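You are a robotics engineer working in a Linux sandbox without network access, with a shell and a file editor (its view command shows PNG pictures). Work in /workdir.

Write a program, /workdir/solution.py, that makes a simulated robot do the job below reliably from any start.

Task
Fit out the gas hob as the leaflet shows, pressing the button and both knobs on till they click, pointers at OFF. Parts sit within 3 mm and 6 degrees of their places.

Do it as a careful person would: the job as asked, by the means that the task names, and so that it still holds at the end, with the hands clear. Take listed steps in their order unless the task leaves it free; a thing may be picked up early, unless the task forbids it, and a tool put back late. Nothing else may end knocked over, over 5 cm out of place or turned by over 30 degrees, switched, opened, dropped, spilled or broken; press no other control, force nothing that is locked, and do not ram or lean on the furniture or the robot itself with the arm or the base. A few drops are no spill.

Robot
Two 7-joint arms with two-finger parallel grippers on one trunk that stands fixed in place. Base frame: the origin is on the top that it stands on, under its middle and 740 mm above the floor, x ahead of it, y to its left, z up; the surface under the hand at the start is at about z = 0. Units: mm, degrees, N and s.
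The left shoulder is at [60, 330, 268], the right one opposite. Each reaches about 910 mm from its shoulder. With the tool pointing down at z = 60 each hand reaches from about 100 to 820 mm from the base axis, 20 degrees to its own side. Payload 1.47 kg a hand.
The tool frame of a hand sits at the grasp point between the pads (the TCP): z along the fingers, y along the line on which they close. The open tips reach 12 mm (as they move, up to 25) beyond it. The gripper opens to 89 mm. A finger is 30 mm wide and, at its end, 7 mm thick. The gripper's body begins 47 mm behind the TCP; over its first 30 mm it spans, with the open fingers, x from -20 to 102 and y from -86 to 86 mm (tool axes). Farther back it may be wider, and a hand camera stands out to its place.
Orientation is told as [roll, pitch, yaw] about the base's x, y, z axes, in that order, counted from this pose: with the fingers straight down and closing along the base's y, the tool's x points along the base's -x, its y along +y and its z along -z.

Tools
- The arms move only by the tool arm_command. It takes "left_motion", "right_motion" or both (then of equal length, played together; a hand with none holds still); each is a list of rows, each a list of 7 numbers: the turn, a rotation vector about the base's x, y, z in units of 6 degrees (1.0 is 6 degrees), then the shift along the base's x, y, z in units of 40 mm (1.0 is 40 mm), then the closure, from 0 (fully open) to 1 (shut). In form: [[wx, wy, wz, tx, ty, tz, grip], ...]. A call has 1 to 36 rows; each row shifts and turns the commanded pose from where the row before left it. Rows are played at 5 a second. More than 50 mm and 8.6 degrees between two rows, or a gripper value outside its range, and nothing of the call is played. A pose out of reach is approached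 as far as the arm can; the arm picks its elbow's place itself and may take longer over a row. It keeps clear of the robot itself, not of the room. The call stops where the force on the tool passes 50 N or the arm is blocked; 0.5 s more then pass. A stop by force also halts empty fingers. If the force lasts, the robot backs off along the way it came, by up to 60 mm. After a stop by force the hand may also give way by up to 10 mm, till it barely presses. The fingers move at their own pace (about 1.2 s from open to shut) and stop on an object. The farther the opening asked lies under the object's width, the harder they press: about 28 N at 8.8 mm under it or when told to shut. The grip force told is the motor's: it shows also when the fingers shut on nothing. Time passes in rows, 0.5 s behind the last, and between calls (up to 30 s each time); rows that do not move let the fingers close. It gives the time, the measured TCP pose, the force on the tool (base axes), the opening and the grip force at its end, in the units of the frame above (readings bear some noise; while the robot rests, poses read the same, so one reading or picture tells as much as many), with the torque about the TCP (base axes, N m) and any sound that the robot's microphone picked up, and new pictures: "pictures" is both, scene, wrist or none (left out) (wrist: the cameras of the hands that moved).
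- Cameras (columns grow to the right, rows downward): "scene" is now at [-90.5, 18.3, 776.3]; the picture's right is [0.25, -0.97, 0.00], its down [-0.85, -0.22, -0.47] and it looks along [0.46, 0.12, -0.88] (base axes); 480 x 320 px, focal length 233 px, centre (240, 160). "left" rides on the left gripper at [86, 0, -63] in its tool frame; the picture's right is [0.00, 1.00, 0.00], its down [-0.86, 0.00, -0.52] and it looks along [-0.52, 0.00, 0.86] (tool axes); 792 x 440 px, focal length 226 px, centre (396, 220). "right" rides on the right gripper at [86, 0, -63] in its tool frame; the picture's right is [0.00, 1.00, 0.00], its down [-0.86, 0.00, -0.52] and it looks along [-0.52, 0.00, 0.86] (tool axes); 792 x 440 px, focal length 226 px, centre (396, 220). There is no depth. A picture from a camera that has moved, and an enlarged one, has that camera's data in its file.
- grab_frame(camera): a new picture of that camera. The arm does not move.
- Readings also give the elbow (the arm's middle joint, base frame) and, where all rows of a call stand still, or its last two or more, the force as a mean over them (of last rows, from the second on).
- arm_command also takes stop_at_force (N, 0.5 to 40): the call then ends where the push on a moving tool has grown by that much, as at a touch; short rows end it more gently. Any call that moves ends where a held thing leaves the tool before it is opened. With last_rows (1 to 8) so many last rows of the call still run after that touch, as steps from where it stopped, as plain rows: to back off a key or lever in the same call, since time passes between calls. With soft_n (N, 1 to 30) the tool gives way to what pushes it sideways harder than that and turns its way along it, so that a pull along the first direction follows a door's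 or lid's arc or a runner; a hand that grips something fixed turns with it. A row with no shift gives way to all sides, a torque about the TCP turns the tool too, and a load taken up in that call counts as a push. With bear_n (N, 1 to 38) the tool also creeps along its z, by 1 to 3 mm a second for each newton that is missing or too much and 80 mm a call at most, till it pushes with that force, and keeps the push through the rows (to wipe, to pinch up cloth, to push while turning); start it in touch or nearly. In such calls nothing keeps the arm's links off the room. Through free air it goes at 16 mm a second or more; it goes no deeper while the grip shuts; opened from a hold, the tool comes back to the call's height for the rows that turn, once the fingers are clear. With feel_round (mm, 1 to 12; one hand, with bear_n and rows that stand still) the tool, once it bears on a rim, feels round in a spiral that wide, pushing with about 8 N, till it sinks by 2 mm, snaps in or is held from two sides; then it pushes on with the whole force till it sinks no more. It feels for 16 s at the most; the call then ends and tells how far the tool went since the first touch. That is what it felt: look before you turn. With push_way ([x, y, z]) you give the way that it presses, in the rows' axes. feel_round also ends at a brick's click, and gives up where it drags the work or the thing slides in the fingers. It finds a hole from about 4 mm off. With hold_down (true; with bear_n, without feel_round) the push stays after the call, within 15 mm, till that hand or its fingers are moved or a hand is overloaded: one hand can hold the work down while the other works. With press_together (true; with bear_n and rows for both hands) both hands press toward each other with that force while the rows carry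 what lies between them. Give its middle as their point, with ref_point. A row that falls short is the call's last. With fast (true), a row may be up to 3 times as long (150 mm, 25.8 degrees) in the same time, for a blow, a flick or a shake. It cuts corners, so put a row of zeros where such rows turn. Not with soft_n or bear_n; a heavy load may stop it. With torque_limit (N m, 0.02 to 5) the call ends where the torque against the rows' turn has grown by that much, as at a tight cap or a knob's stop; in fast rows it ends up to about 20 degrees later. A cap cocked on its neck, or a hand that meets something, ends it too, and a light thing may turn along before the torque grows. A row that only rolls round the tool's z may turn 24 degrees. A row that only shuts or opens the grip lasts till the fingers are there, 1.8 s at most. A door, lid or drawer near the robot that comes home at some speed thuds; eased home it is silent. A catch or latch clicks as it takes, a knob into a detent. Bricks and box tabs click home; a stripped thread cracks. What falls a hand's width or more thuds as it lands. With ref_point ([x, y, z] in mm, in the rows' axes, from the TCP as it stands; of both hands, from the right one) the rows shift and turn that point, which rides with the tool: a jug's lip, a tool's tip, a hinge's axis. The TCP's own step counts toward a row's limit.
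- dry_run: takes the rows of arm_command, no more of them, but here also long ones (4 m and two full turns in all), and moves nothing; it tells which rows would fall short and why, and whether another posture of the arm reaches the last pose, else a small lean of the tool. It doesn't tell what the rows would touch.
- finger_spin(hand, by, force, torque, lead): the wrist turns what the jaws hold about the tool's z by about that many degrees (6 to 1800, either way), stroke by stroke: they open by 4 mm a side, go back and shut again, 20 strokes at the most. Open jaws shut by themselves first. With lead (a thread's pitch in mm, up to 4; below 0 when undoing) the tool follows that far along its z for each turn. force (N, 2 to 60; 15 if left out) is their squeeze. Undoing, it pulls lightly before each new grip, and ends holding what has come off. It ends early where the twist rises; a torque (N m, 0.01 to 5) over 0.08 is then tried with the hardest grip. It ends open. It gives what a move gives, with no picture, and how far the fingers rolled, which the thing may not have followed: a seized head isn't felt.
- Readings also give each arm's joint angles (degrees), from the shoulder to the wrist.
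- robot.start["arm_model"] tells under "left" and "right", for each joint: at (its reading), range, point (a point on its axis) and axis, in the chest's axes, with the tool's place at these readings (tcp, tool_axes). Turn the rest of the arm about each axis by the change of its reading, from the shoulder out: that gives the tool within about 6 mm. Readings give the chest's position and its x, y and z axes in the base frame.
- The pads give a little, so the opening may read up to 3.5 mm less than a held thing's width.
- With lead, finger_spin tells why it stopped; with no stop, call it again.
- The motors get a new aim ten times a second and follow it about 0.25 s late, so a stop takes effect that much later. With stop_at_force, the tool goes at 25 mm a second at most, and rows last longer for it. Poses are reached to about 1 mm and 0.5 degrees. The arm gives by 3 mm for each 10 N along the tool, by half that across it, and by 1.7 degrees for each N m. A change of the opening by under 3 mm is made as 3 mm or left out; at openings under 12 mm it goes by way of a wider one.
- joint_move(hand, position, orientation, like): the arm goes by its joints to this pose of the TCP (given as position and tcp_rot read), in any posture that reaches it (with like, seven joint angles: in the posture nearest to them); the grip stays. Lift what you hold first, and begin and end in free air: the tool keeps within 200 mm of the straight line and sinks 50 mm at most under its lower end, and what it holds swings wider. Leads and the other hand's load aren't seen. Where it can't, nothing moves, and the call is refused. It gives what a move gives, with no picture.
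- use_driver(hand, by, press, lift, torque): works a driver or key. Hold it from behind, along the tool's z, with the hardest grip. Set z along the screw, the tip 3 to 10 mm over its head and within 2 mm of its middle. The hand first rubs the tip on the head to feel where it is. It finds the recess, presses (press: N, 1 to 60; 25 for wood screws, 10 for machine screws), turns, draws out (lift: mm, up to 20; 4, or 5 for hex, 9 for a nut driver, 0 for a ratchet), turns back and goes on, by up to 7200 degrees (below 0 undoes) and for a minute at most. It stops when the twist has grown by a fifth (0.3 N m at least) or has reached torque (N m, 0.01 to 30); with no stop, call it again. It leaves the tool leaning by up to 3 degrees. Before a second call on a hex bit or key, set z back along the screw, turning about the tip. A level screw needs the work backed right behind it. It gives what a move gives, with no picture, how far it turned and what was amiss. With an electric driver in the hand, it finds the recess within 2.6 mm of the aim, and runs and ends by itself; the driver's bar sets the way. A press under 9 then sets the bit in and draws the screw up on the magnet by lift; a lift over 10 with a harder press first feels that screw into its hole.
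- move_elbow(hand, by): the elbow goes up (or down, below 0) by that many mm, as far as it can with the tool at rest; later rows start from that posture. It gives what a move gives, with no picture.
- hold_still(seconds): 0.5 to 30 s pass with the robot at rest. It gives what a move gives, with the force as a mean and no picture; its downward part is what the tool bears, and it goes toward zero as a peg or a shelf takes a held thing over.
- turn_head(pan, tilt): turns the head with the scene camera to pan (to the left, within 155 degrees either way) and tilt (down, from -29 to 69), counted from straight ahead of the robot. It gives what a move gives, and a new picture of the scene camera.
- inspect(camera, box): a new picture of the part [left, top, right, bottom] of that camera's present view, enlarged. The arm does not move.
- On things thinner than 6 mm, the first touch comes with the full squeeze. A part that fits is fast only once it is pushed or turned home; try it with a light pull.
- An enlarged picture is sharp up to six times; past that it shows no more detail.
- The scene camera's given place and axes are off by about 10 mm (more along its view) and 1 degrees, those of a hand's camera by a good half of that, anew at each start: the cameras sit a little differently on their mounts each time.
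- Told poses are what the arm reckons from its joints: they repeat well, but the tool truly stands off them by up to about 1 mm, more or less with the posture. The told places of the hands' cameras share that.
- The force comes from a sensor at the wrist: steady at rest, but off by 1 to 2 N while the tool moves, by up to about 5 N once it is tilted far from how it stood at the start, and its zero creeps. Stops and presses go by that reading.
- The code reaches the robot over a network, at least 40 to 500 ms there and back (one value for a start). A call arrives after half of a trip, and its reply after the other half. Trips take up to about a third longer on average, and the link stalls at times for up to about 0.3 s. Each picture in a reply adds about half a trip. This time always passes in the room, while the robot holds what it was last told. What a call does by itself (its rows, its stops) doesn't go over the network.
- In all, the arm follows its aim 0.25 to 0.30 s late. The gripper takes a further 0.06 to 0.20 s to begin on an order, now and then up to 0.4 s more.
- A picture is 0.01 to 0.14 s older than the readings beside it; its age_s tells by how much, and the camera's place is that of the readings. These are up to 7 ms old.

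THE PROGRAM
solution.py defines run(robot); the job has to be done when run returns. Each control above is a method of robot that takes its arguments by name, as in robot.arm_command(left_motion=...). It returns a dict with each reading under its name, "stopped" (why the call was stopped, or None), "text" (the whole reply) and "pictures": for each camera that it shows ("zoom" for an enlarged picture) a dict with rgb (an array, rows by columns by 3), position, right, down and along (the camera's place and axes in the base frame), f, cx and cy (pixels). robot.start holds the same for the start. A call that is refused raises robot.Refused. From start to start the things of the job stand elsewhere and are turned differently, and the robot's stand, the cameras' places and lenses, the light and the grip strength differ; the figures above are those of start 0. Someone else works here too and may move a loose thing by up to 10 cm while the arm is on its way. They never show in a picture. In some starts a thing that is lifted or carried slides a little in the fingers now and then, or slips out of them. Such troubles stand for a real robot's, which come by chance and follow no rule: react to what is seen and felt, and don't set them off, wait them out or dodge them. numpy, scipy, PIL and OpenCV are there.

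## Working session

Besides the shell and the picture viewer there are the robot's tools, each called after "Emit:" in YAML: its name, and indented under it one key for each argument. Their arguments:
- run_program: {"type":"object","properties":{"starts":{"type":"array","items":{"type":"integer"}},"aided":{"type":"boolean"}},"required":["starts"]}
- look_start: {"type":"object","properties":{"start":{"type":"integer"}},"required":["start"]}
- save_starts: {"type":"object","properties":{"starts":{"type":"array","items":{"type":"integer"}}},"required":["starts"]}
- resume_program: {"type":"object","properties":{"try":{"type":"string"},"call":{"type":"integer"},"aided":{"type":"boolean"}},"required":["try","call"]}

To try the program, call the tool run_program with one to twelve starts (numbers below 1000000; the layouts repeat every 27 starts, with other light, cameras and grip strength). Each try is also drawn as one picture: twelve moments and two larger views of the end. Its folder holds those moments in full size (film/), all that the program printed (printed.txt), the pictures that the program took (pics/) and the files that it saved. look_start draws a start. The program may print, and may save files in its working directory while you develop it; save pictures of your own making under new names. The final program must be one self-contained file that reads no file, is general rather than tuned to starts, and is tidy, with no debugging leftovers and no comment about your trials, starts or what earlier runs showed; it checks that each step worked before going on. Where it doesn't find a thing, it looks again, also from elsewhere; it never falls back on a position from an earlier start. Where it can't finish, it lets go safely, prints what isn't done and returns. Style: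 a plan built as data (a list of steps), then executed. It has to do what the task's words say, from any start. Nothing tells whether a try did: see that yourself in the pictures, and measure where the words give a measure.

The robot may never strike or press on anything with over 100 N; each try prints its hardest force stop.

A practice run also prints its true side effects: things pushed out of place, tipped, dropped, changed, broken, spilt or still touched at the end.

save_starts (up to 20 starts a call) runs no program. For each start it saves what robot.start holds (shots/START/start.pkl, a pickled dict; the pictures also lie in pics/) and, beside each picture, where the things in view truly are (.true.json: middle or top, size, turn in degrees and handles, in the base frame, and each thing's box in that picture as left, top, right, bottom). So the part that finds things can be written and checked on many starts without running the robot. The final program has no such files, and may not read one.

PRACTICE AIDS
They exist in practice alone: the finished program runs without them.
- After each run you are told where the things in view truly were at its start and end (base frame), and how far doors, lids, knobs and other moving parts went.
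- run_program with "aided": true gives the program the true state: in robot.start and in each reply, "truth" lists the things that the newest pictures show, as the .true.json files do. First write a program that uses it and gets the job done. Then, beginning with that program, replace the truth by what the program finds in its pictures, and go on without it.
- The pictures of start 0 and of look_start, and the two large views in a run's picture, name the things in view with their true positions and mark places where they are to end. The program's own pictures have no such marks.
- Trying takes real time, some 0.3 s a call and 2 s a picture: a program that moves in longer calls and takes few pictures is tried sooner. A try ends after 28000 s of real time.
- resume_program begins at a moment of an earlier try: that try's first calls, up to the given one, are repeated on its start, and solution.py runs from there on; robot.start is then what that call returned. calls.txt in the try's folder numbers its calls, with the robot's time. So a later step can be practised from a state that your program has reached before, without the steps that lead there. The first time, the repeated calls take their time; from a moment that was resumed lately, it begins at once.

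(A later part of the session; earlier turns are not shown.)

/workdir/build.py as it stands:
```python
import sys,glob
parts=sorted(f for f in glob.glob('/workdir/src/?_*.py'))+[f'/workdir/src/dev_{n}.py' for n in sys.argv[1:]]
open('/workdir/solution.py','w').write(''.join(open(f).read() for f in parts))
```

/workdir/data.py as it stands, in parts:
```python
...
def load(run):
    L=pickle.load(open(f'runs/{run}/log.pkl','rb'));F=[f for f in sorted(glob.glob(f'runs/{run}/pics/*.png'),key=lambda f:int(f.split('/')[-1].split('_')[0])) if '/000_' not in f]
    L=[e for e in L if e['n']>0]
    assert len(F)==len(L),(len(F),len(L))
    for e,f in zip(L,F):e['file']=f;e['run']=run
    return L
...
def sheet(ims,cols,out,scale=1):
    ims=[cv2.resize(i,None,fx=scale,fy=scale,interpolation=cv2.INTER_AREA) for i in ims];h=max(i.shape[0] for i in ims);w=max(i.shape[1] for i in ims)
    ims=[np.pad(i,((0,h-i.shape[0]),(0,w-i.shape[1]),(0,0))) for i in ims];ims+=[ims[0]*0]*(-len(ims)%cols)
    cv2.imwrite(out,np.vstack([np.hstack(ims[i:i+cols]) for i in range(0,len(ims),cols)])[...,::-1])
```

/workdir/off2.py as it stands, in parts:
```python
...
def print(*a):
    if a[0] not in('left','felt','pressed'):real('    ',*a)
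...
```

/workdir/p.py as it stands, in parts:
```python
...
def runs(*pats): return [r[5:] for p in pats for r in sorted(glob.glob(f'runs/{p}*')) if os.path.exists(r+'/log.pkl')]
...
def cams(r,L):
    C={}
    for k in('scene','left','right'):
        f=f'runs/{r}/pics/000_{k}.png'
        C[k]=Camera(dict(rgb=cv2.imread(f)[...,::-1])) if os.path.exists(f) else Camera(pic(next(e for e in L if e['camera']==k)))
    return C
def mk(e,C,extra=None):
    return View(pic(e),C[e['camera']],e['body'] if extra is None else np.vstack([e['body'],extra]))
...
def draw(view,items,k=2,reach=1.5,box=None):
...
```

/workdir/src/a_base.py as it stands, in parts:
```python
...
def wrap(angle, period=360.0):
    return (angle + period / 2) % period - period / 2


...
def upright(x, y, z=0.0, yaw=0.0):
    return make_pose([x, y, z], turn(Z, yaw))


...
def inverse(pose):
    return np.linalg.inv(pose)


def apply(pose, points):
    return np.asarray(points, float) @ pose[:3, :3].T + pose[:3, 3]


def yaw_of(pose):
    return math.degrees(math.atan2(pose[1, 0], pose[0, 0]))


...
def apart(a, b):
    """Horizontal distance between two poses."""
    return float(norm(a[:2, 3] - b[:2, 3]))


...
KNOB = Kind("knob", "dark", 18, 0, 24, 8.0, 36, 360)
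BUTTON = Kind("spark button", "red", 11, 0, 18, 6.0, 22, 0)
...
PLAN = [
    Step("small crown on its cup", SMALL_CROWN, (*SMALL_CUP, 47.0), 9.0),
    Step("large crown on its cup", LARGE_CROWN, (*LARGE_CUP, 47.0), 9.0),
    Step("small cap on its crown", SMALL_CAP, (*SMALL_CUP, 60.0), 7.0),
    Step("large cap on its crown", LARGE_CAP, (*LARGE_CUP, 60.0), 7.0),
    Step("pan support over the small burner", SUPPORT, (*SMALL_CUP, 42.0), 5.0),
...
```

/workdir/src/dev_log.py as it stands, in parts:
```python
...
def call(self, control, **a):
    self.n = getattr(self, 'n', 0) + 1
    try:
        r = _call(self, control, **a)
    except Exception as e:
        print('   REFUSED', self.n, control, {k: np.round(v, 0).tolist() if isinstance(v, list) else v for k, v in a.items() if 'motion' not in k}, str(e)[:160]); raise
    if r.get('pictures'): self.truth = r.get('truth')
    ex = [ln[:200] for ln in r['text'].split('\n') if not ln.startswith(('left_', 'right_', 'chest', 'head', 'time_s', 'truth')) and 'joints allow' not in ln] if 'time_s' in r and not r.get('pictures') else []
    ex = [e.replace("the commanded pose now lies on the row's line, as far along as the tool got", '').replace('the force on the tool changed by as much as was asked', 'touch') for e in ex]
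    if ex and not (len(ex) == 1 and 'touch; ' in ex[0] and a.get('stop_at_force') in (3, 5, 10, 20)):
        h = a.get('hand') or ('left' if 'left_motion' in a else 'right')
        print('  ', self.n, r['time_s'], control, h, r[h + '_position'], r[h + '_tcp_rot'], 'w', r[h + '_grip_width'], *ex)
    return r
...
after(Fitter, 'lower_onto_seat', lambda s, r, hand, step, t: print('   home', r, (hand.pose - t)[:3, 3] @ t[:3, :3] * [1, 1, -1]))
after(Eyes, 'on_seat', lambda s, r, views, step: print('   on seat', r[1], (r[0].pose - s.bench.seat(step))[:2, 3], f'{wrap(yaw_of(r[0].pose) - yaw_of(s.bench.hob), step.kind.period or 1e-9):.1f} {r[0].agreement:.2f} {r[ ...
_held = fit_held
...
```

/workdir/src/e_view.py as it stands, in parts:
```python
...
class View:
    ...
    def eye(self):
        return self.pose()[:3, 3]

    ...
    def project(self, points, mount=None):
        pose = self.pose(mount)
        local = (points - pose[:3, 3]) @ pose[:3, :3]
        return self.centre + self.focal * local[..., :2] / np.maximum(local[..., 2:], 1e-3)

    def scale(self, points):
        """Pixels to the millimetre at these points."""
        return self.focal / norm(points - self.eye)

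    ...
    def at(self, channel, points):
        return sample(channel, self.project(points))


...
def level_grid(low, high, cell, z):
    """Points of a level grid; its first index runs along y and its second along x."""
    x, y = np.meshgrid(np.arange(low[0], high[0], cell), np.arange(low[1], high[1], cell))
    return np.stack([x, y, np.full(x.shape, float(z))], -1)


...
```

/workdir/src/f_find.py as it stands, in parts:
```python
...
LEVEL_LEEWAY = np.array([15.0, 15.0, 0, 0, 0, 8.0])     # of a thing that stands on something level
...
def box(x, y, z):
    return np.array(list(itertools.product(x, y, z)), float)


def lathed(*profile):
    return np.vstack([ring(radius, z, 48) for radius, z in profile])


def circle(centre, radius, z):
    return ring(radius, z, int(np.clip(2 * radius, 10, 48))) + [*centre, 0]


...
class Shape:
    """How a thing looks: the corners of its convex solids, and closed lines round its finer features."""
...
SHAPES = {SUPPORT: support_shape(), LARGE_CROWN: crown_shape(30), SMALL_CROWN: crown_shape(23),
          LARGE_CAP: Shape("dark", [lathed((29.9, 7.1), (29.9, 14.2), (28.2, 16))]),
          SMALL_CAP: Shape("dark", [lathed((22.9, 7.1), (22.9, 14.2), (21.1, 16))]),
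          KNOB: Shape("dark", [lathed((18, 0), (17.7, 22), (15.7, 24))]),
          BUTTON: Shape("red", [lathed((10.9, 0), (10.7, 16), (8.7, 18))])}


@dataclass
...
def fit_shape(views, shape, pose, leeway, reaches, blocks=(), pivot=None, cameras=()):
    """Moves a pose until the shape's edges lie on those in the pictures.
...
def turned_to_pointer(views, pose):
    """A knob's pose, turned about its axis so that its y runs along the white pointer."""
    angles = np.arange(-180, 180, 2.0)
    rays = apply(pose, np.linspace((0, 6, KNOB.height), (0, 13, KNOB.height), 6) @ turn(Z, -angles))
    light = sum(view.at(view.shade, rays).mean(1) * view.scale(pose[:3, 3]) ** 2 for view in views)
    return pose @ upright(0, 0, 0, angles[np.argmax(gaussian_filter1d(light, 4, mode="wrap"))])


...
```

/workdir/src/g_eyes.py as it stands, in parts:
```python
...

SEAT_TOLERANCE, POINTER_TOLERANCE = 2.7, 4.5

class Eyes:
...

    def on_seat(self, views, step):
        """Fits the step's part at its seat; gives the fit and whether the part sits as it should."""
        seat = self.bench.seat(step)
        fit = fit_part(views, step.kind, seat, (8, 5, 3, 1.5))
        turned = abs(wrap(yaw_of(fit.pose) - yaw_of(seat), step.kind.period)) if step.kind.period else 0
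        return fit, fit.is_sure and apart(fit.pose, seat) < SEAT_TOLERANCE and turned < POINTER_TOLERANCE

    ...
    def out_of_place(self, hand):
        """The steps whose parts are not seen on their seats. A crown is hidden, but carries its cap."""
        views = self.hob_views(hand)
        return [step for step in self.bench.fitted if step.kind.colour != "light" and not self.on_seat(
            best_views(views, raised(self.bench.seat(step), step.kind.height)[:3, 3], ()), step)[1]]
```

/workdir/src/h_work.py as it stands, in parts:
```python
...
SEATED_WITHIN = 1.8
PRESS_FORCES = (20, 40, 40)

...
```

```bash
cd /workdir && cat src/e_view.py; cat p.py data.py
```

```text
# ----------------------------------------------------------------------------------------------------
# Pictures

HAND_CAMERA = make_pose([86, 0, -63], turn(Y, -31.1) @ turn(Z, 90))     # in the tool's frame
GREY, GREEN, RED = np.array([[1 / 3, 1 / 3, 1 / 3], [-0.5, 1, -0.5], [1, -0.5, -0.5]], np.float32)
BENCH_GREEN = 0.14      # how much greener than grey the bench top is


def smoothed(picture):
    return cv2.GaussianBlur(np.asarray(picture["rgb"], np.float32), (0, 0), 0.7) + 8


class Camera:
    """What is learnt about one camera: its tint, and the shift and turn from its told place to the true one."""

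    def __init__(self, picture):
        self.mount = np.zeros(6)
        colours = smoothed(picture).reshape(-1, 3)
        colours = colours[colours @ GREY > 50]
        counts, levels = np.histogram(np.log(colours) @ GREEN, 100, (-0.15, 0.35))
        counts = gaussian_filter1d(counts.astype(float), 1.5)
        pairs = counts * np.interp(levels[:-1] + BENCH_GREEN, levels[:-1], counts, right=0)
        self.balance = np.array([1, math.exp(-levels[np.argmax(pairs)]), 1], np.float32)

    def correction(self, mount=None):
        mount = self.mount if mount is None else mount
        return make_pose(mount[:3], rotation_by(mount[3:]))


class View:
    """A picture, with the spheres (the robot's body) and the blocks that hide things in it."""

    def __init__(self, picture, camera, spheres):
        self.camera, self.colours = camera, smoothed(picture) * camera.balance
        self.size = np.array(self.colours.shape[1::-1])
        self.focal, self.centre = picture["f"], np.array([picture["cx"], picture["cy"]]) - 0.5
        axes = np.stack([picture["right"], picture["down"], picture["along"]], 1)
        self.told = make_pose(picture["position"], axes)
        self.spheres = spheres[norm(spheres[:, :3] - picture["position"]) > spheres[:, 3] + 4]
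        grey, greenness = self.colours @ GREY, np.log(self.colours) @ GREEN / BENCH_GREEN
        self.shade = grey / self.bench_level(grey, (greenness > 0.6) & (grey > 40))
        self.bench = np.clip(1.4 * greenness - 0.2, 0, 1) * np.clip(3 * self.shade - 1, 0, 1)
        self.free_depth = self.depth_map(self.spheres)

    def bench_level(self, grey, is_bench):
        """How bright the bench is round each pixel."""
        def spread(values):
            small = cv2.resize(values.astype(np.float32), tuple(self.size // 8), interpolation=cv2.INTER_AREA)
            return cv2.resize(cv2.GaussianBlur(small, (0, 0), self.focal / 60), tuple(self.size))
        overall = np.median(grey[is_bench] if is_bench.any() else grey)
        return (spread(grey * is_bench) + 0.01 * overall) / (spread(is_bench) + 0.01)

    def depth_map(self, spheres, margin=2.0):
        """For every fourth pixel, how far the sight is free of these spheres."""
        rays, centres = unit(self.rays(level_grid((0, 0), self.size, 4, 0)[..., :2])), spheres[:, :3] - self.eye
        along = rays @ centres.T
        met = (along > 0) & (norm(centres) ** 2 - along ** 2 < (spheres[:, 3] + margin) ** 2)
        return np.where(met, along, 1e4).min(-1).astype(np.float32)

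    def pose(self, mount=None):
        return self.told @ self.camera.correction(mount)

    @property
    def eye(self):
        return self.pose()[:3, 3]

    def rays(self, pixels):
        pose = self.pose()
        return (pixels - self.centre) / self.focal @ pose[:3, :2].T + pose[:3, 2]

    def project(self, points, mount=None):
        pose = self.pose(mount)
        local = (points - pose[:3, 3]) @ pose[:3, :3]
        return self.centre + self.focal * local[..., :2] / np.maximum(local[..., 2:], 1e-3)

    def scale(self, points):
        """Pixels to the millimetre at these points."""
        return self.focal / norm(points - self.eye)

    def shows(self, points, blocks=()):
        pixels = self.project(points)
        shown = ((pixels >= 2) & (pixels < self.size - 3)).all(-1)
        shown &= sample(self.free_depth, pixels / 4, cv2.INTER_NEAREST) > norm(points - self.eye)
        for block in blocks:
            shown &= ~block.hides(points, self.eye)
        return shown

    def at(self, channel, points):
        return sample(channel, self.project(points))


def sample(channel, pixels, how=cv2.INTER_LINEAR):
    grid = np.clip(pixels, -1e4, 1e4).astype(np.float32).reshape(len(pixels), -1, 2)
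    values = cv2.remap(channel, grid, None, how, borderMode=cv2.BORDER_REPLICATE)
    return values.reshape(pixels.shape[:-1] + channel.shape[2:])


def level_grid(low, high, cell, z):
    """Points of a level grid; its first index runs along y and its second along x."""
    x, y = np.meshgrid(np.arange(low[0], high[0], cell), np.arange(low[1], high[1], cell))
    return np.stack([x, y, np.full(x.shape, float(z))], -1)


def find_bench_top(views):
    """The pose and the half sizes of the green bench top, whose far long edge runs along the wall, or None."""
    grid = level_grid((-1500, -1700), (1700, 1700), 10, 0)
    green = np.zeros(grid.shape[:2], bool)
    for view in views:
        near = norm(grid - view.eye) < 2.6 * view.eye[2]
        green |= near & view.shows(grid) & (view.at(view.bench, grid) > 0.7)
    green = cv2.morphologyEx(green.astype(np.uint8), cv2.MORPH_OPEN, np.ones((3, 3)))
    _, labels, stats, _ = cv2.connectedComponentsWithStats(green)
    points = grid[(green > 0) & (stats[labels, cv2.CC_STAT_AREA] > 150)]
    if len(points) < 2000:
        return None
    (x, y), sides, yaw = cv2.minAreaRect(points[:, :2].astype(np.float32))
    yaw = wrap(yaw + (90 if sides[0] < sides[1] else 0) - 90, 180) + 90
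    return upright(x, y, 0, yaw), np.array([max(sides), min(sides)]) / 2


import glob,sys,time,os
os.environ['OMP_NUM_THREADS']='1'
exec(''.join(open(f).read() for f in sorted(glob.glob('/workdir/src/?_*.py'))))
from data import *
import lay
np.set_printoptions(precision=2,suppress=True,linewidth=170)
KINDS={k.name:k for k in ROUND_KINDS+(SUPPORT,)};KINDS['hob knob']=KNOB
def tpose(t): return upright(*t['centre'][:2],t['centre'][2]-t['size'][2]/2,t['yaw'])
def pic(e): return dict(e['picture'],rgb=rgb(e))
def runs(*pats): return [r[5:] for p in pats for r in sorted(glob.glob(f'runs/{p}*')) if os.path.exists(r+'/log.pkl')]
def startno(r): return int(r.split('start')[1])
import pickle,json
def cams(r,L):
    C={}
    for k in('scene','left','right'):
        f=f'runs/{r}/pics/000_{k}.png'
        C[k]=Camera(dict(rgb=cv2.imread(f)[...,::-1])) if os.path.exists(f) else Camera(pic(next(e for e in L if e['camera']==k)))
    return C
def mk(e,C,extra=None):
    return View(pic(e),C[e['camera']],e['body'] if extra is None else np.vstack([e['body'],extra]))
def truths(r,name): return [tpose(t) for t in lay.truth(startno(r)) if t['name']==name]
def dp(a,b,period=360): return np.r_[a[:2,3]-b[:2,3],wrap(yaw_of(a)-yaw_of(b),period)]
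def draw(view,items,k=2,reach=1.5,box=None):
    im=cv2.resize(np.clip(255*((view.colours-8).clip(0)/255)**.7,0,255).astype('u1'),None,fx=k,fy=k,interpolation=cv2.INTER_CUBIC)
    for shape,pose in items:
        P=shape.edges(apply(inverse(pose),view.eye))[0];W=apply(pose,P);S=view.shows(W)
        m=match_edges(view,shape,pose,reach)
        for u,s in zip(view.project(W),S):
            if np.abs(u).max()<3000:cv2.circle(im,tuple(((u+.5)*k-.5).round().astype(int)),1,(255,0,0) if s else (0,0,255),-1)
        for u in (m.pixels if m else []):cv2.circle(im,tuple(((u+.5)*k-.5).round().astype(int)),1,(255,255,0),-1)
    return im
CAL=pickle.load(open('v/cal.pkl','rb')) if os.path.exists('v/cal.pkl') else {}
def setup(r):
    L=load(r);C=cams(r,L);c=CAL[r]
    for k in C:C[k].mount=c['mounts'][k]
    return L,C,Bench(c['top'],c['top_half'],c['hob'],c['leaflet'])
def robust(A,y,s=.4):
    w=np.ones(len(y))
    for _ in range(8):
        x=np.linalg.solve((A.T*w)@A+1e-3*np.eye(A.shape[1]),A.T@(w*y));w=1/(1+((y-A@x)/s)**2)**2
    return x,np.median(np.abs(y-A@x)),len(y)
def slopes(m,pose,dirs):
    e=m.misses(pose);W=apply(pose,m.points)
    return e,np.stack([((m.view.project(W+.1*(d@pose[:3,:3].T))-m.view.project(W))*m.normals).sum(1)/.1 for d in dirs],1)
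def covers(b,e):
    S=[np.zeros((0,4))];items=[(PLAN[i].kind,b.seat(PLAN[i])) for i in e['fitted']]
    if e['held']:items.append((KINDS[e['held'][0]],e['tool']@inverse(e['held'][1])))
    for k,p in items:s=part_spheres(k);S.append(np.c_[apply(p,s[:,:3]),s[:,3]])
    return np.vstack(S)
import pickle,glob,cv2,numpy as np
def load(run):
    L=pickle.load(open(f'runs/{run}/log.pkl','rb'));F=[f for f in sorted(glob.glob(f'runs/{run}/pics/*.png'),key=lambda f:int(f.split('/')[-1].split('_')[0])) if '/000_' not in f]
    L=[e for e in L if e['n']>0]
    assert len(F)==len(L),(len(F),len(L))
    for e,f in zip(L,F):e['file']=f;e['run']=run
    return L
def rgb(e): return cv2.imread(e['file'])[...,::-1].copy()
def sheet(ims,cols,out,scale=1):
    ims=[cv2.resize(i,None,fx=scale,fy=scale,interpolation=cv2.INTER_AREA) for i in ims];h=max(i.shape[0] for i in ims);w=max(i.shape[1] for i in ims)
    ims=[np.pad(i,((0,h-i.shape[0]),(0,w-i.shape[1]),(0,0))) for i in ims];ims+=[ims[0]*0]*(-len(ims)%cols)
    cv2.imwrite(out,np.vstack([np.hstack(ims[i:i+cols]) for i in range(0,len(ims),cols)])[...,::-1])
```

```bash
cd /workdir && cat > x.py <<'EOF'
from p import *
r='021_start3';L=load(r);C=cams(r,L);ims=[]
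for i in range(68,77):
    e=L[i];C[e['camera']].mount=e['mount'];v=mk(e,C)
    if e['by'][0]!='zoomed' : 
        print(i,e['by'],[(n,round(yaw_of(p),1)) for n,p in e['loose'] if n=='knob']);continue
    if e['held']: p=e['tool']@inverse(e['held'][1])
    else: p=e['hob']@upright(*PLAN[6].seat)
    print(i,e['by'][:3],round(yaw_of(p),1),round(yaw_of(e['tool']),1),round(yaw_of(e['hob']),1))
    f=fit_shape([v],SHAPES[KNOB],p,LEVEL_LEEWAY,(4,3,2,1.5));q=turned_to_pointer([v],f.pose);print('   ',round(yaw_of(q),1),(f.pose-p)[:3,3])
    im=draw(v,[(SHAPES[KNOB],f.pose)],k=1)
    for u in v.project(apply(q,np.linspace((0,0,24),(0,16,24),9))):cv2.circle(im,tuple(u.round().astype(int)),1,(0,255,0),-1)
    ims.append(im)
sheet(ims,3,'v/a.png',.7)
EOF
python3 x.py
```

```text
68 ['wide', 'measure_loose', 'approach', 'grasp', 'take'] [('knob', -30.1), ('knob', -20.2)]
69 ['wide', 'measure_loose', 'approach', 'grasp', 'take'] [('knob', -20.2), ('knob', -32.1)]
70 ['zoomed', 'measure_held', 'take'] -30.0 -15.2 -85.6
    -30.1 [-0.35 -0.73 -0.  ]
71 ['zoomed', 'measure_held', 'take'] -30.1 -15.2 -85.6
    -30.4 [ 0.12 -0.01  0.  ]
72 ['zoomed', 'measure_held', 'fit'] -85.6 -70.4 -85.6
    -91.6 [ 0.25 -1.62  0.  ]
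73 ['wide', 'measure_hob', 'fit', 'advance', 'do'] [('knob', -20.2)]
74 ['zoomed', 'measure_held', 'fit'] -85.8 -66.5 -85.6
    -83.9 [-0.25  0.15 -0.  ]
75 ['zoomed', 'check_seated', 'fit'] -85.6 -68.4 -85.6
    -81.6 [-0.19  0.06  0.  ]
76 ['zoomed', 'check_seated', 'press'] -85.6 -68.4 -85.6
    -81.9 [ 0.2  -0.28  0.  ]
```

View /workdir/v/a.png

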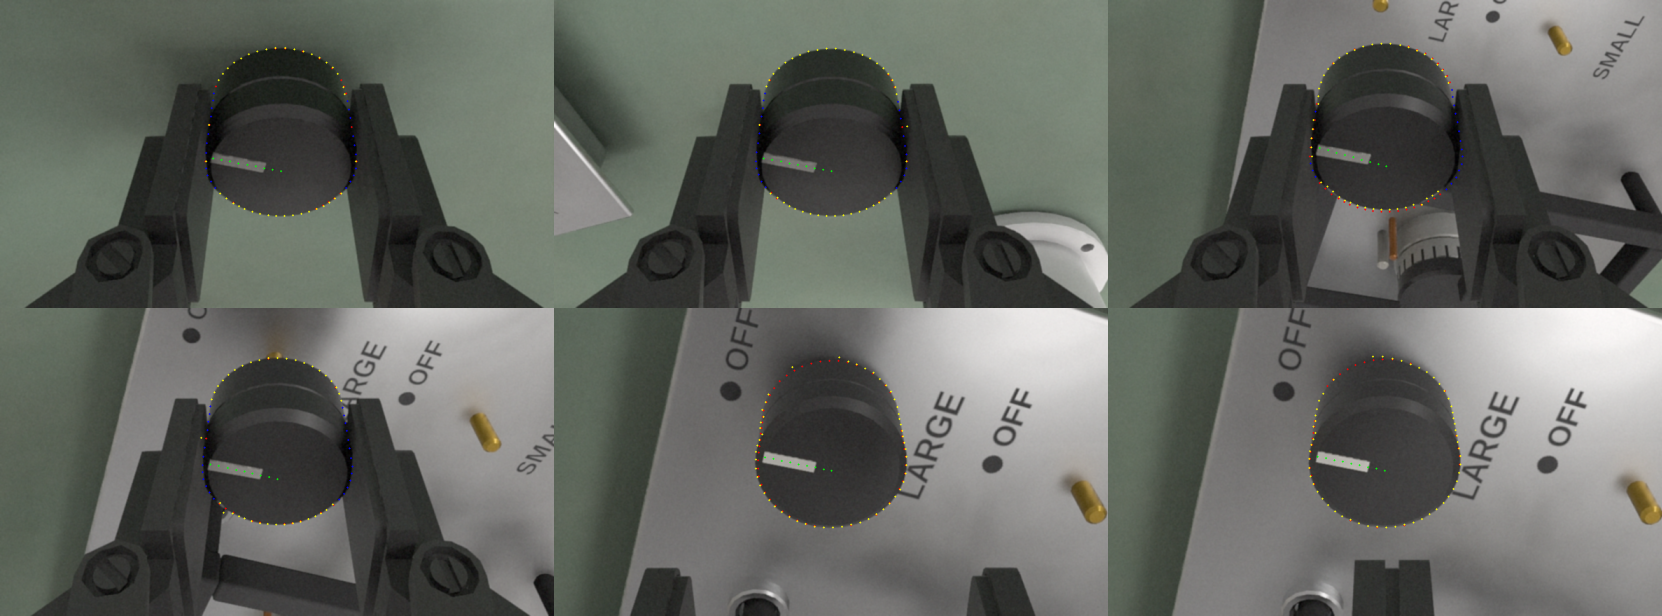

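```bash
cd /workdir && cat > x.py <<'EOF'
from p import *
ims=[]
for r,i in (('021_start3',75),('021_start3',71),('021_start0',75),('021_start7',73)):
    L=load(r);C=cams(r,L)
    e=L[i];C[e['camera']].mount=e['mount'];v=mk(e,C)
    p=e['tool']@inverse(e['held'][1]) if e['held'] else e['hob']@upright(*PLAN[6].seat)
    f=fit_shape([v],SHAPES[KNOB],p,LEVEL_LEEWAY,(4,3,2,1.5));q=turned_to_pointer([v],f.pose)
    g=level_grid((-6,-2),(6,20),.05,24);im=np.clip(v.at(v.colours,apply(q,g))*1.5,0,255).astype('u1')
    for k in range(-6,7):im[:8,min(int((k+6)/.05),239)]=255
    for k in range(-2,20):im[int((k+2)/.05),:(16 if k%5==0 else 8)]=255
    ims.append(im);print(v.scale(p[:3,3]))
sheet(ims,4,'v/a.png',1)
EOF
python3 x.py
```

```text
5.405341110194031
5.200314034046859
5.386648145312062
5.392324207711736
```

View /workdir/v/a.png

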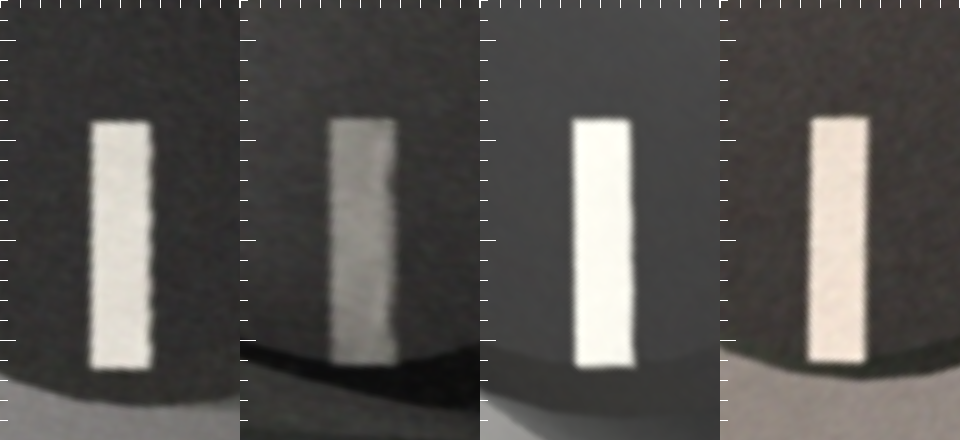

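```bash
cd /workdir && cat src/b_arm.py src/c_choose.py
```

```text
# ----------------------------------------------------------------------------------------------------
# The robot's shape and kinematics

FULL_OPENING = 88.7
JOINT_AXES = (Z, Y, Z, Y, Z, Y, Z)

# Spheres (x, y, z, radius) that cover the right arm's links; the left arm is its mirror image.
LINK_SPHERES = (
    [(0, 0, -70, 48), (0, -8, 0, 52)],
    [(0, 72, -10, 54), (0, 72, 45, 54), (0, 72, 100, 52), (0, 10, 105, 48), (0, 0, 160, 45)],
    [(0, 0, 215, 45), (15, 0, 260, 46), (52, 30, 293, 45), (52, -25, 293, 45)],
    [(0, -75, 0, 45), (-35, -80, 45, 40), (-75, -70, 95, 42), (-77, 0, 100, 46), (-77, 0, 160, 45),
     (-77, 0, 215, 45)],
    [(0, -45, -85, 35), (0, -75, -45, 30), (0, -60, 0, 42)],
    [(0, 25, 0, 48), (0, -20, 0, 45), (-70, 0, -5, 52), (-76, 0, 55, 42)],
)
COLUMN_SPHERES = [(0, 0, -255, 60), (0, 0, -200, 50), (0, 0, -140, 48), (-80, 0, -235, 28)]
MAST_SPHERES = [(0, 0, 25, 58), (0, 0, 70, 58), (40, 0, 105, 28), (-50, 0, 100, 45), (-135, 0, 800, 80),
                *beads((-15, 0, 130), (-160, 0, 720), 34, 14)]


def tip_reach(opening):
    """How far the fingertips reach beyond the TCP."""
    return math.sqrt(55 ** 2 - (opening / 2 - 9) ** 2) - 30.04


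def hand_spheres(opening):
    tip, half = tip_reach(opening), opening / 2
    spheres = [(0, 0, -150, 42), (0, -14, -115, 40), (0, 14, -115, 40), (-42, 0, -118, 20),
               (-42, 0, -95, 19), (90, 0, -73, 21), (68, 0, -92, 12), (50, 0, -103, 12)]
    spheres += beads((0, -30, -70), (0, 30, -70), 27, 3)
    for side in (1, -1):
        spheres += [(0, side * (half + 8), tip - 55, 15), (0, side * (half + 28), tip - 72, 15),
                    (0, side * (half + 14), tip - 88, 14)]
        spheres += beads((0, side * (half + 7), tip - 16), (0, side * (half + 7), tip - 40), 9, 3)
        for x in (-11, 0, 11):
            spheres += beads((x, side * (half + 3.5), tip - 4), (x, side * (half + 3.5), tip - 40), 4.2, 4)
    return np.array(spheres, float)


def part_spheres(kind):
    """Spheres that cover a part, in its own frame."""
    if kind is not SUPPORT:
        points = np.vstack([ring(kind.radius - 8, kind.height / 2, 8), [0, 0, kind.height / 2]])
        return np.c_[points, np.full(len(points), kind.height / 2)]
    side = np.array(beads((SUPPORT_LEG, -SUPPORT_LEG, 36), (SUPPORT_LEG, 50, 36), 10, 6)
                    + [(SUPPORT_LEG, SUPPORT_LEG, 6, 6)])
    return np.vstack([np.c_[side[:, :3] @ turn(Z, angle).T, side[:, 3]] for angle in (0, 90, 180, 270)])


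class Arm:
    """Kinematics of one arm, read from the robot's own model. Postures come in arrays, one a row."""

    def __init__(self, start, side):
        model = start["arm_model"][side]
        self.mirror = np.array([1, 1 if side == "right" else -1, 1, 1])
        self.low, self.high = np.array(model["range"], float).T
        self.signs, points = np.ones(7), []
        rotation, shift = np.eye(3), np.array(start["chest position"], float)
        for joint, (point, axis) in enumerate(zip(np.array(model["point"]), np.array(model["axis"]))):
            points.append(rotation @ point + shift)
            self.signs[joint] = np.sign((rotation @ axis)[JOINT_AXES[joint]])
            back = rotation_by(-model["at"][joint] * unit(axis))
            rotation, shift = rotation @ back, rotation @ (point - back @ point) + shift
        in_plane = np.array([1.0, 0.0, 1.0])
        self.shoulder = points[0]
        self.upper, self.fore = (points[3] - points[0]) * in_plane, (points[4] - points[3]) * in_plane
        self.hand = (rotation @ model["tcp"] + shift - points[4]) * in_plane
        self.mount = np.round(rotation @ np.array(model["tool_axes"]).T)
        self.column = np.array(COLUMN_SPHERES, float) + [*self.shoulder, 0]

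    def frames(self, postures):
        """Rotations and origins of the seven links; the last one is the tool."""
        angles = np.atleast_2d(postures) * self.signs
        rotations = list(itertools.accumulate(
            (turn(axis, angles[:, joint]) for joint, axis in enumerate(JOINT_AXES)), np.matmul))
        rotations[6] = rotations[6] @ self.mount
        shoulder = np.tile(self.shoulder, (len(angles), 1))
        elbow = shoulder + rotations[2] @ self.upper
        wrist = elbow + rotations[3] @ self.fore
        return rotations, [shoulder] * 3 + [elbow, wrist, wrist, wrist + rotations[5] @ self.hand]

    def tool_pose(self, posture):
        rotations, origins = self.frames(posture)
        return make_pose(origins[6][0], rotations[6][0])

    def spheres(self, postures, on_tool):
        """Centres and radii of the spheres on the links and the tool, and the link of each."""
        groups = [np.array(group, float) * self.mirror for group in LINK_SPHERES] + [on_tool]
        centres = [origin[:, None] + group[:, :3] @ rotation.transpose(0, 2, 1)
                   for group, rotation, origin in zip(groups, *self.frames(postures))]
        links = np.repeat(np.arange(7), [len(group) for group in groups])
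        return np.concatenate(centres, 1), np.vstack(groups)[:, 3], links

    def slack(self, postures):
        """Degrees left to the nearest joint limit."""
        return np.minimum(postures - self.low, self.high - postures).min(-1)

    def awkwardness(self, postures):
        """A cost that favours postures in one upright plane, well inside the limits and not stretched."""
        twists = np.abs(postures[:, [2, 4]])
        return (0.2 * twists.sum(1) + 0.4 * np.minimum(twists, 180 - twists).sum(1)
                + 0.05 * np.abs(postures[:, 6]) + 3 * np.maximum(15 - self.slack(postures), 0)
                + 2 * np.maximum(45 - postures[:, 3], 0))

    def solve(self, pose, swivel_step=15.0):
        """Postures that reach a tool pose, for each way in which the wrist can swivel round the tool."""
        position, rotation = pose[:3, 3], pose[:3, :3]
        along, outward = rotation[:, 2], (position - self.shoulder) * [1, 1, 0]
        radial = unit(np.cross(along, np.cross(outward, UP)))
        swivel = np.radians(np.arange(-180, 180, swivel_step))[:, None]
        x6 = np.cos(swivel) * radial + np.sin(swivel) * np.cross(along, radial)
        y6 = np.cross(along, x6)
        link6 = np.stack([x6, y6, np.tile(along, (len(x6), 1))], -1)
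        to_wrist = position - link6 @ self.hand - self.shoulder
        way, upper, fore = unit(to_wrist), norm(self.upper), norm(self.fore)
        offset = math.atan2(self.upper[0], self.upper[2]) - math.atan2(self.fore[0], self.fore[2])
        with np.errstate(invalid="ignore", divide="ignore"):
            q4 = np.arccos((norm(to_wrist) ** 2 - upper ** 2 - fore ** 2) / (2 * upper * fore)) + offset
            unbend = turn(Y, -np.degrees(q4))
            local = unit(unbend @ self.upper + self.fore)
            share = (way * y6).sum(1)
            across = y6 - share[:, None] * way
            cosine = local[:, 2] * share / (local[:, 0] * norm(across))
            sine, across = np.sqrt(1 - cosine ** 2), unit(across)
        postures = []
        for elbow, flip in itertools.product((1, -1), repeat=2):
            side = cosine[:, None] * across + elbow * sine[:, None] * np.cross(way, across)
            x4, z4 = local[:, :1] * way + local[:, 2:] * side, local[:, 2:] * way - local[:, :1] * side
            link4 = np.stack([x4, np.cross(z4, x4), z4], -1)
            link3, wrist = link4 @ unbend, link4.transpose(0, 2, 1) @ link6
            roll = link6.transpose(0, 2, 1) @ rotation @ self.mount.T
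            postures.append(np.stack([
                np.arctan2(flip * link3[:, 1, 2], flip * link3[:, 0, 2]),
                flip * np.arccos(np.clip(link3[:, 2, 2], -1, 1)),
                np.arctan2(flip * link3[:, 2, 1], -flip * link3[:, 2, 0]), q4,
                np.arctan2(-wrist[:, 0, 1], wrist[:, 1, 1]), np.arctan2(-wrist[:, 2, 0], wrist[:, 2, 2]),
                np.arctan2(roll[:, 1, 0], roll[:, 0, 0])], 1))
        postures = np.degrees(np.concatenate(postures)) * self.signs
        postures = postures[np.isfinite(postures).all(1)]
        return postures[self.slack(postures) > 3]

    def shifted(self, postures, shift, steps=5):
        """Postures along a straight shift of the tool with the least joint motion: (steps + 1, n, 7)."""
        trail = [np.atleast_2d(postures)]
        rotations, origins = self.frames(postures)
        start, heading = origins[6], rotations[6]
        for step in range(1, steps + 1):
            now = trail[-1]
            for _ in range(2):
                rotations, origins = self.frames(now)
                axes = [rotations[j][:, :, JOINT_AXES[j]] for j in range(6)] + [rotations[5][:, :, Z]]
                jacobian = np.stack([sign * np.c_[np.cross(axis, origins[6] - origin) / 300, axis]
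                                     for sign, axis, origin in zip(self.signs, axes, origins)], -1)
                error = np.c_[(start + shift * step / steps - origins[6]) / 300,
                              np.cross(rotations[6], heading, axis=1).sum(2) / 2]
                normal = jacobian @ jacobian.transpose(0, 2, 1) + 1e-5 * np.eye(6)
                change = jacobian.transpose(0, 2, 1) @ np.linalg.solve(normal, error[..., None])
                now = now + np.degrees(change[..., 0])
            trail.append(now)
        return np.array(trail)


# ----------------------------------------------------------------------------------------------------
# Clearance and routes

LINK_MARGIN = 10.0      # links keep this much more distance than the hand does
BASE_MARGIN, ARM_MARGIN, MAST_MARGIN = 28.0, 18.0, 5.0      # the robot stops this far from itself
TRAVEL_ROOM = np.array([12.0, 5.0])     # toward things, and toward the robot itself
LEAST_ROOM = 2.0
JOINT_WEIGHTS = np.array([1.0, 1.0, 0.8, 0.8, 0.6, 0.6, 0.3])


@dataclass
class Descent:
    pose: np.ndarray        # of the tool at the bottom
    hover: np.ndarray       # posture at the top
    height: float
    cost: float


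@dataclass
class Space:
    """The room that an arm has, with the spheres `on_tool` at its tool."""
    arm: Arm
    on_tool: np.ndarray
    blocks: list
    others: np.ndarray              # spheres of the other arm
    failed: list                    # hovering postures from which the way down proved blocked
    load_up: np.ndarray = None      # a held part's vertical, in the tool's frame

    def to_things(self, centres, radii):
        """Distance of each sphere from the things. The bench top is known best and counts as farther."""
        heights = centres[..., 2] - radii
        gaps, all_radii = 3 * heights, np.broadcast_to(radii, heights.shape)
        for block in self.blocks:
            near = heights < block.top + 40
            gaps[near] = np.minimum(gaps[near], block.distance(centres[near]) - all_radii[near])
        return gaps

    def tool_clearance(self, pose):
        return self.to_things(apply(pose, self.on_tool[:, :3]), self.on_tool[:, 3]).min()

    def clearance(self, postures):
        """The room left in each posture: toward things, and toward the robot itself."""
        centres, radii, links = self.arm.spheres(postures, self.on_tool)
        things = (self.to_things(centres, radii) - LINK_MARGIN * (links < 6))[:, links > 1].min(1)
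        fixed = np.vstack([self.others + [0, 0, 0, ARM_MARGIN], self.arm.column + [0, 0, 0, BASE_MARGIN],
                           np.add(MAST_SPHERES, [0, 0, 0, MAST_MARGIN])])
        moving = links > 1
        gaps = (cdist(centres[:, moving].reshape(-1, 3), fixed[:, :3]) - fixed[:, 3]).min(1)
        robot = (gaps.reshape(len(centres), -1) - radii[moving]).min(1)
        inner, outer = links < 2, links > 3
        between = norm(centres[:, inner, None] - centres[:, None, outer])
        own = (between - radii[inner, None] - radii[outer]).min((1, 2))
        return things, np.minimum(robot, own - BASE_MARGIN)

    def descent(self, pose, height, near=None):
        """The best way to come straight down on a tool pose from that high above it, or None."""
        room = min(self.tool_clearance(raised(pose, up)) for up in (0, 15, 40))
        postures = self.arm.solve(pose) if room > LEAST_ROOM else []
        if not len(postures):
            return None

        def effort(candidates):
            detour = 0 if near is None else 0.5 * norm((candidates - near) * JOINT_WEIGHTS)
            return self.arm.awkwardness(candidates) + detour

        postures = postures[np.argsort(effort(postures))[:24]]
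        postures = postures[np.min(self.clearance(postures), 0) > LEAST_ROOM][:8]
        if not len(postures):
            return None
        trail = self.arm.shifted(postures, height * UP, 4)
        things, robot = np.reshape(self.clearance(trail.reshape(-1, 7)), (2, *trail.shape[:2])).min(1)
        slack = self.arm.slack(trail).min(0)
        miss = norm(self.arm.frames(trail[-1])[1][6] - raised(pose, height)[:3, 3])
        costs = (effort(postures) + np.abs(np.diff(trail, axis=0)).max((0, 2))
                 + 5 * np.maximum(14 - things, 0) + 4 * np.maximum(14 - robot, 0))
        costs[(np.minimum(things, robot) < LEAST_ROOM) | (slack < 2.5) | (miss > 1)] = np.inf
        for posture in self.failed:
            costs += 15 * np.maximum(30 - norm((trail[-1] - posture) * JOINT_WEIGHTS), 0)
        best = np.argmin(costs)
        return Descent(pose, trail[-1, best], height, costs[best]) if costs[best] < 400 else None

    def leaning(self, postures):
        """How far a held part leans in each posture."""
        if self.load_up is None:
            return np.zeros(len(postures))
        return np.degrees(np.arccos(np.clip((self.arm.frames(postures)[0][6] @ self.load_up)[:, 2], -1, 1)))

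    def levelled(self, posture, lowest):
        """The nearest posture in which the tool, or its load, hangs plumb at least that high."""
        pose = self.arm.tool_pose(posture)
        up = pose[:3, :3] @ (-UP if self.load_up is None else self.load_up)
        axis = unit(np.cross(up, UP)) * math.degrees(math.acos(np.clip(up[2], -1, 1)))
        position = [*pose[:2, 3], max(pose[2, 3], lowest)]
        found = self.arm.solve(make_pose(position, rotation_by(axis) @ pose[:3, :3]))
        return found[np.argmin(norm((found - posture) * JOINT_WEIGHTS))] if len(found) else posture


class RouteSearch:
    """Grows a tree of free straight joint moves from both ends of a route until the two trees meet."""

    def __init__(self, space, start, goal, refused):
        self.space, self.ends, self.refused = space, np.array([start, goal]), refused
        self.end_room = np.minimum(np.array(space.clearance(self.ends)) - 1.5, TRAVEL_ROOM[:, None])
        self.most_lean = 18.0

    def free(self, postures):
        """Near an end of the route, as little room will do as that end has."""
        near_end = cdist(postures * JOINT_WEIGHTS, self.ends * JOINT_WEIGHTS) < 12
        needed = np.where(near_end, self.end_room[:, None], TRAVEL_ROOM[:, None, None]).min(2)
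        free = (self.space.clearance(postures) > needed).all(0) & (self.space.leaning(postures) < self.most_lean)
        for posture in self.refused:
            free &= near_end.any(1) | (norm((postures - posture) * JOINT_WEIGHTS) > 12)
        return free

    def advance(self, start, end):
        """The share of a straight move that is free."""
        shares = np.linspace(0, 1, 2 + int(norm((end - start) * JOINT_WEIGHTS) / 1.5))
        for first in range(1, len(shares), 20):
            free = self.free(start + shares[first:first + 20, None] * (end - start))
            if not free.all():
                return shares[max(first + np.argmin(free) - 4, 0)]
        return 1.0

    def grow(self, tree, toward):
        """Extend a tree, kept as a list of chains from its root. Gives the chain that got there, if any."""
        chain = min(tree, key=lambda chain: norm((chain[-1] - toward) * JOINT_WEIGHTS))
        share = self.advance(chain[-1], toward)
        if share > 0:
            tree.append(chain + [chain[-1] + share * (toward - chain[-1])])
        return tree[-1] if share == 1 else None

    def straightened(self, route):
        kept = [0]
        while kept[-1] < len(route) - 1:
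            kept.append(next(i for i in range(len(route) - 1, kept[-1], -1)
                             if i == kept[-1] + 1 or self.advance(route[kept[-1]], route[i]) == 1))
        return [route[i] for i in kept]

    def run(self, random):
        start, goal = self.ends
        if self.advance(start, goal) == 1:
            return [start, goal]
        lowest = min(self.space.arm.tool_pose(end)[2, 3] for end in self.ends)
        trees = [[start]], [[goal]]
        for attempt in range(900):
            spread, self.most_lean = min(6 + attempt / 4, 70), 18 + max(attempt - 60, 0) / 4
            guess = start + random.uniform(0, 1) * (goal - start) + random.normal(0, spread, 7)
            if attempt % 2 or self.space.load_up is not None:
                guess = self.space.levelled(guess, lowest + random.uniform(0, 5 * spread))
            if self.space.arm.slack(guess) < 3 or not self.free(guess[None])[0]:
                continue
            side = random.integers(2)
            self.grow(trees[side], guess)
            if self.grow(trees[1 - side], trees[side][-1][-1]):
                return self.straightened(trees[0][-1] + trees[1][-1][-2::-1])
        raise Setback("no free route for the arm")


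# ----------------------------------------------------------------------------------------------------
# Choosing grips

OPEN_TO_TAKE, OPEN_TO_LEAVE = 16.0, 10.0    # beyond the part's width
# The hand's pitch and how far off the pads' middle the part sits, from the plainest grip on.
STYLES = ((0, 0), (0, 8), (0, -8), (12, 6), (-12, -6), (12, -8), (-12, 8), (24, 6), (-24, -6), (24, -8),
          (-24, 8), (33, 6), (-33, 6), (42, 6))


@dataclass(eq=False)
class Grip:
    """A way to hold a part: the tool's pose in the part's frame."""
    kind: Kind
    tool: np.ndarray
    pitch: float

    @property
    def can_fit(self):
        """A slanted finger would foul the seat of a round part."""
        return self.pitch == 0 or self.kind is SUPPORT

    def turns(self, free=False):
        """Turns of the part about its axis that make no difference."""
        return range(0, 360, int(self.kind.period) if self.kind.period and not free else 15)


def grips_for(kind, pitch, offset):
    slant = math.sin(math.radians(abs(pitch)))
    if kind is SUPPORT:
        yaws = [] if offset != 6 * np.sign(pitch) else [0, 180] if pitch == 0 else [0 if pitch > 0 else 180]
        offset, tips = 0, [SUPPORT_HOLD + 8 * slant, 0, kind.tip_height + 2 * slant]
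    else:
        yaws = range(0, 360, 15) if kind is KNOB else [0]
        tips = [0, 0, max(kind.tip_height, 3 + (15 - offset * np.sign(pitch)) * slant)]
    rotations = [turn(Z, yaw) @ turn(Y, pitch) @ TOOL_DOWN for yaw in yaws]
    return [Grip(kind, make_pose(tips - rotation @ [-offset, 0, tip_reach(kind.width)], rotation), pitch)
            for rotation in rotations]


def frame_grips(pitch):
    """Grips on a pan support's frame, near a corner: they reach farther, but only serve to slide it."""
    rotation = turn(Z, 0 if pitch >= 0 else 180) @ turn(Y, pitch) @ TOOL_DOWN
    tips = [np.array([42, side * SUPPORT_LEG, 28]) for side in (1, -1)]
    return [Grip(SUPPORT, make_pose(tip - tip_reach(10) * rotation[:, 2], rotation), pitch) for tip in tips]


@dataclass
class Move:
    """One hand takes a part with one grip and puts it on its seat, or on the bench within better reach."""
    hand: "Hand"
    part: Part
    grip: Grip
    onward: np.ndarray = None       # the place on the bench, if it is not for the seat yet
    slide: np.ndarray = None        # the shift along the bench, if it is not to be lifted


class Chooser:
    """Finds the hand and the grip for a part, and places on the bench for parts that need a new grip."""

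    def __init__(self, bench, hands):
        self.bench, self.hands = bench, hands

    def best_descent(self, hand, grip, place, opening, free=False, near=None):
        """The best descent on a part standing at `place`, among the turns that make no difference."""
        space = hand.space(self.bench.obstacles(without=place), grip.kind.width + opening, parked=True)
        height = max(self.bench.carrying_height() - place[2, 3], 40.0)
        descents = [space.descent(place @ upright(0, 0, 0, angle) @ grip.tool, height, near)
                    for angle in grip.turns(free)]
        return min(filter(None, descents), default=None, key=lambda descent: descent.cost)

    def taking(self, hand, grip, place, near=None):
        return self.best_descent(hand, grip, place, OPEN_TO_TAKE, near=near)

    def leaving(self, hand, grip, place, free=False, near=None):
        return self.best_descent(hand, grip, place, OPEN_TO_LEAVE, free, near)

    def fitting_ways(self, step):
        """Hands and grips, style by style, that can put the part on its seat, with the cost of each."""
        for style in STYLES:
            grips = [grip for grip in grips_for(step.kind, *style) if grip.can_fit]
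            ways = [(hand, grip, self.leaving(hand, grip, self.bench.seat(step)))
                    for hand in self.hands for grip in grips]
            yield [(hand, grip, descent.cost) for hand, grip, descent in ways if descent]

    def direct(self, ways, part):
        """The cheapest of these ways that also takes the part where it is, as (cost, move), or None."""
        options = [(cost, hand, grip, self.taking(hand, grip, part.pose)) for hand, grip, cost in ways]
        return min(((cost + descent.cost + 30 * hand.is_parked, Move(hand, part, grip))
                    for cost, hand, grip, descent in options if descent),
                   default=None, key=lambda option: option[0])

    def free_places(self, part):
        """Places on the bench with room all round for the part, the nearest to it first."""
        spans = [np.arange(-half + 130, half - 130, 35.0) for half in self.bench.top_half]
        points = apply(self.bench.top, [(x, y, 10) for x in spans[0] for y in spans[1]])
        room = np.min([block.distance(points * [1, 1, 0] - 50 * UP)
                       for block in self.bench.obstacles(without=part.pose)], 0)
        for x, y in [(0, 0)] + [hand.arm.shoulder[:2] for hand in self.hands]:
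            room = np.minimum(room, norm(points[:, :2] - [x, y]) - 110)
        room -= part.kind.radius * (1.42 if part.kind is SUPPORT else 1)
        order = np.argsort(norm(points - part.pose[:3, 3]) + 8 * np.maximum(50 - room, 0))
        return [upright(*points[i, :2]) for i in order if room[i] > 15]

    def relay(self, ways, part):
        """A move to a place from which one of these ways leads on to the seat, or None."""
        places, ways = self.free_places(part), sorted(ways, key=lambda way: way[2])
        finishers = [next(way for way in ways if way[0] is hand) for hand in self.hands
                     if any(way[0] is hand for way in ways)]
        for style in STYLES:
            takers = [(hand, grip, self.taking(hand, grip, part.pose))
                      for hand in self.hands for grip in grips_for(part.kind, *style)]
            takers = sorted((taker for taker in takers if taker[2]), key=lambda taker: taker[2].cost)
            for (hand, grip, _), (finisher, last_grip, _) in itertools.product(takers[:2], finishers):
                handy = [place for place in places if hand.reaches_well(place) and finisher.reaches_well(place)]
                for place in handy[:12]:
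                    down = self.leaving(hand, grip, place, free=True)
                    if down and self.best_descent(finisher, last_grip, place, OPEN_TO_TAKE, free=True):
                        return Move(hand, part, grip, place)
        return None

    def slide(self, ways, part):
        """A move that slides a far pan support to where one of these ways can take it, or None."""
        outline = apply(part.pose, part_spheres(SUPPORT)[:, :3] * [1, 1, 0]) - 50 * UP
        blocks = self.bench.obstacles(without=part.pose)
        for hand in self.hands:
            inward = unit((hand.arm.shoulder - part.pose[:3, 3]) * [1, 1, 0])
            shifts = [length * turn(Z, angle) @ inward for length in (50, 80, 110, 140)
                      for angle in (0, 15, -15, 30, -30, 45, -45, 60, -60)]
            shifts = [shift for shift in shifts if all(
                block.distance(outline + shift * share).min() > 14
                for block in blocks for share in (0.25, 0.5, 0.75, 1))]
            grips = [grip for pitch in (0, 12, 24, 33, 42, 50) for grip in frame_grips(pitch)
                     if self.taking(hand, grip, part.pose)]
            for grip, shift in itertools.product(grips[:2], shifts):
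                there = Part(SUPPORT, make_pose(shift * 0.8) @ part.pose)
                self.bench.loose.remove(part)
                fine = self.direct(ways, there) and self.leaving(hand, grip, make_pose(shift) @ part.pose)
                self.bench.loose.append(part)
                if fine:
                    return Move(hand, part, grip, slide=shift)
        return None

    def choose(self, step):
        """The next move toward this step."""
        parts = [part for part in self.bench.loose if part.kind is step.kind]
        every_way = []
        for ways in self.fitting_ways(step):
            every_way += ways
            options = list(filter(None, (self.direct(ways, part) for part in parts)))
            if options:
                return min(options, key=lambda option: option[0])[1]
        for part in parts:
            move = self.relay(every_way, part) or (part.kind is SUPPORT and self.slide(every_way, part))
            if move:
                return move
        raise Setback(f"no grip reaches the {step.kind.name}")
```

```bash
cd /workdir && python3 - <<'EOF'
import re
def sub(f,a,b):
    s=open(f).read(); assert s.count(a)==1,(f,a,s.count(a)); open(f,'w').write(s.replace(a,b))
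sub('src/f_find.py','''          BUTTON: Shape("red", [lathed((10.9, 0), (10.7, 16), (8.7, 18))])}
''','''          BUTTON: Shape("red", [lathed((10.9, 0), (10.7, 16), (8.7, 18))])}
POINTER_SHAPE = Shape("light", [box((-1.5, 1.5), (4, 16.2), [KNOB.height])], spacing=0.5)
''')
sub('src/f_find.py','''    return pose @ upright(0, 0, 0, angles[np.argmax(gaussian_filter1d(light, 4, mode="wrap"))])
''','''    rough = pose @ upright(0, 0, 0, angles[np.argmax(gaussian_filter1d(light, 4, mode="wrap"))])
    fit = fit_shape(views, POINTER_SHAPE, rough, LEVEL_LEEWAY * 2, (2, 1.2, 0.8))
    return rough @ upright(0, 0, 0, yaw_of(inverse(rough) @ fit.pose)) if fit.is_sure else rough
''')
sub('src/g_eyes.py','''    def on_seat(self, views, step):''','''    def on_seat(self, views, step, least=0.55):''')
sub('src/g_eyes.py','''fit, fit.is_sure and apart(fit.pose, seat) < SEAT_TOLERANCE''','''fit, fit.sureness > least and apart(fit.pose, seat) < SEAT_TOLERANCE''')
sub('src/g_eyes.py','''()), step)[1]]''','''()), step, 0.35)[1]]''')
sub('src/g_eyes.py','''2.7, 4.5''','''2.7, 3.5''')
sub('src/h_work.py','''(20, 40, 40)''','''(20, 30, 40, 40)''')
sub('src/dev_log.py',"lambda s, r, views, step: print('   on seat'","lambda s, r, views, step, *a: print('   on seat'")
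sub('src/dev_log.py',"and 'joints allow' not in ln]","and 'joints allow' not in ln and 'stops so far' not in ln]")
sub('src/dev_log.py',"    if ex and not (","    ex = [e.replace('stopped in row 2 (left hand): it sank and bears again, or is held from two sides; the commanded pose is now the measured one', 'sank').replace('stopped in row 2 (right hand): it sank and bears again, or is held from two sides; the commanded pose is now the measured one', 'sank').replace('tool went since the first touch', 'went').replace(' hand out of reach, approached as far as the arm can', ' SHORT') for e in ex]\n    if ex and not (")
EOF
cat > x.py <<'EOF'
from p import *
for r in runs('021_'):
  L=load(r);C=cams(r,L);out=[]
  for i,e in enumerate(L):
    if 'knob' not in e['step']: continue
    C[e['camera']].mount=e['mount'];v=mk(e,C)
    st=[s for s in PLAN if s.label==e['step']][0]
    if e['by'][0]!='zoomed': continue
    if e['held']: p=e['tool']@inverse(e['held'][1])
    else: p=e['hob']@upright(*st.seat)
    f=fit_shape([v],SHAPES[KNOB],p,LEVEL_LEEWAY,(4,3,2,1.5));q=turned_to_pointer([v],f.pose)
    out.append(f"{'h' if e['held'] else 'S'}{wrap(yaw_of(q)-yaw_of(e['tool'] if e['held'] else np.eye(4))):.1f}")
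  print(r,*out)
EOF
python3 x.py; python3 build.py log
```

```text
021_start0 h-46.7 h-46.2 h-46.1 h-46.3 S-90.2 S-90.1 h-44.2 h-44.5 h-44.6 h-45.1 S-88.6 S-88.6
021_start3 h-15.3 h-15.1 h-14.7 h-14.9 S-81.4 S-81.6 h-16.6 h-15.6 h-46.5 h-46.6 h-46.5 h-46.4 S-86.6 S-86.6
021_start4 h-104.6 h-104.5 h-104.6 h-104.5 S-127.5 S-127.6 h150.2 h150.3 h150.0 h150.1 S-127.8 S-127.5
021_start7 h28.7 h29.2 h29.2 h28.6 S51.0 S50.9 h-0.4 h-1.3 h0.1 h-0.2 S50.9 S51.2
```

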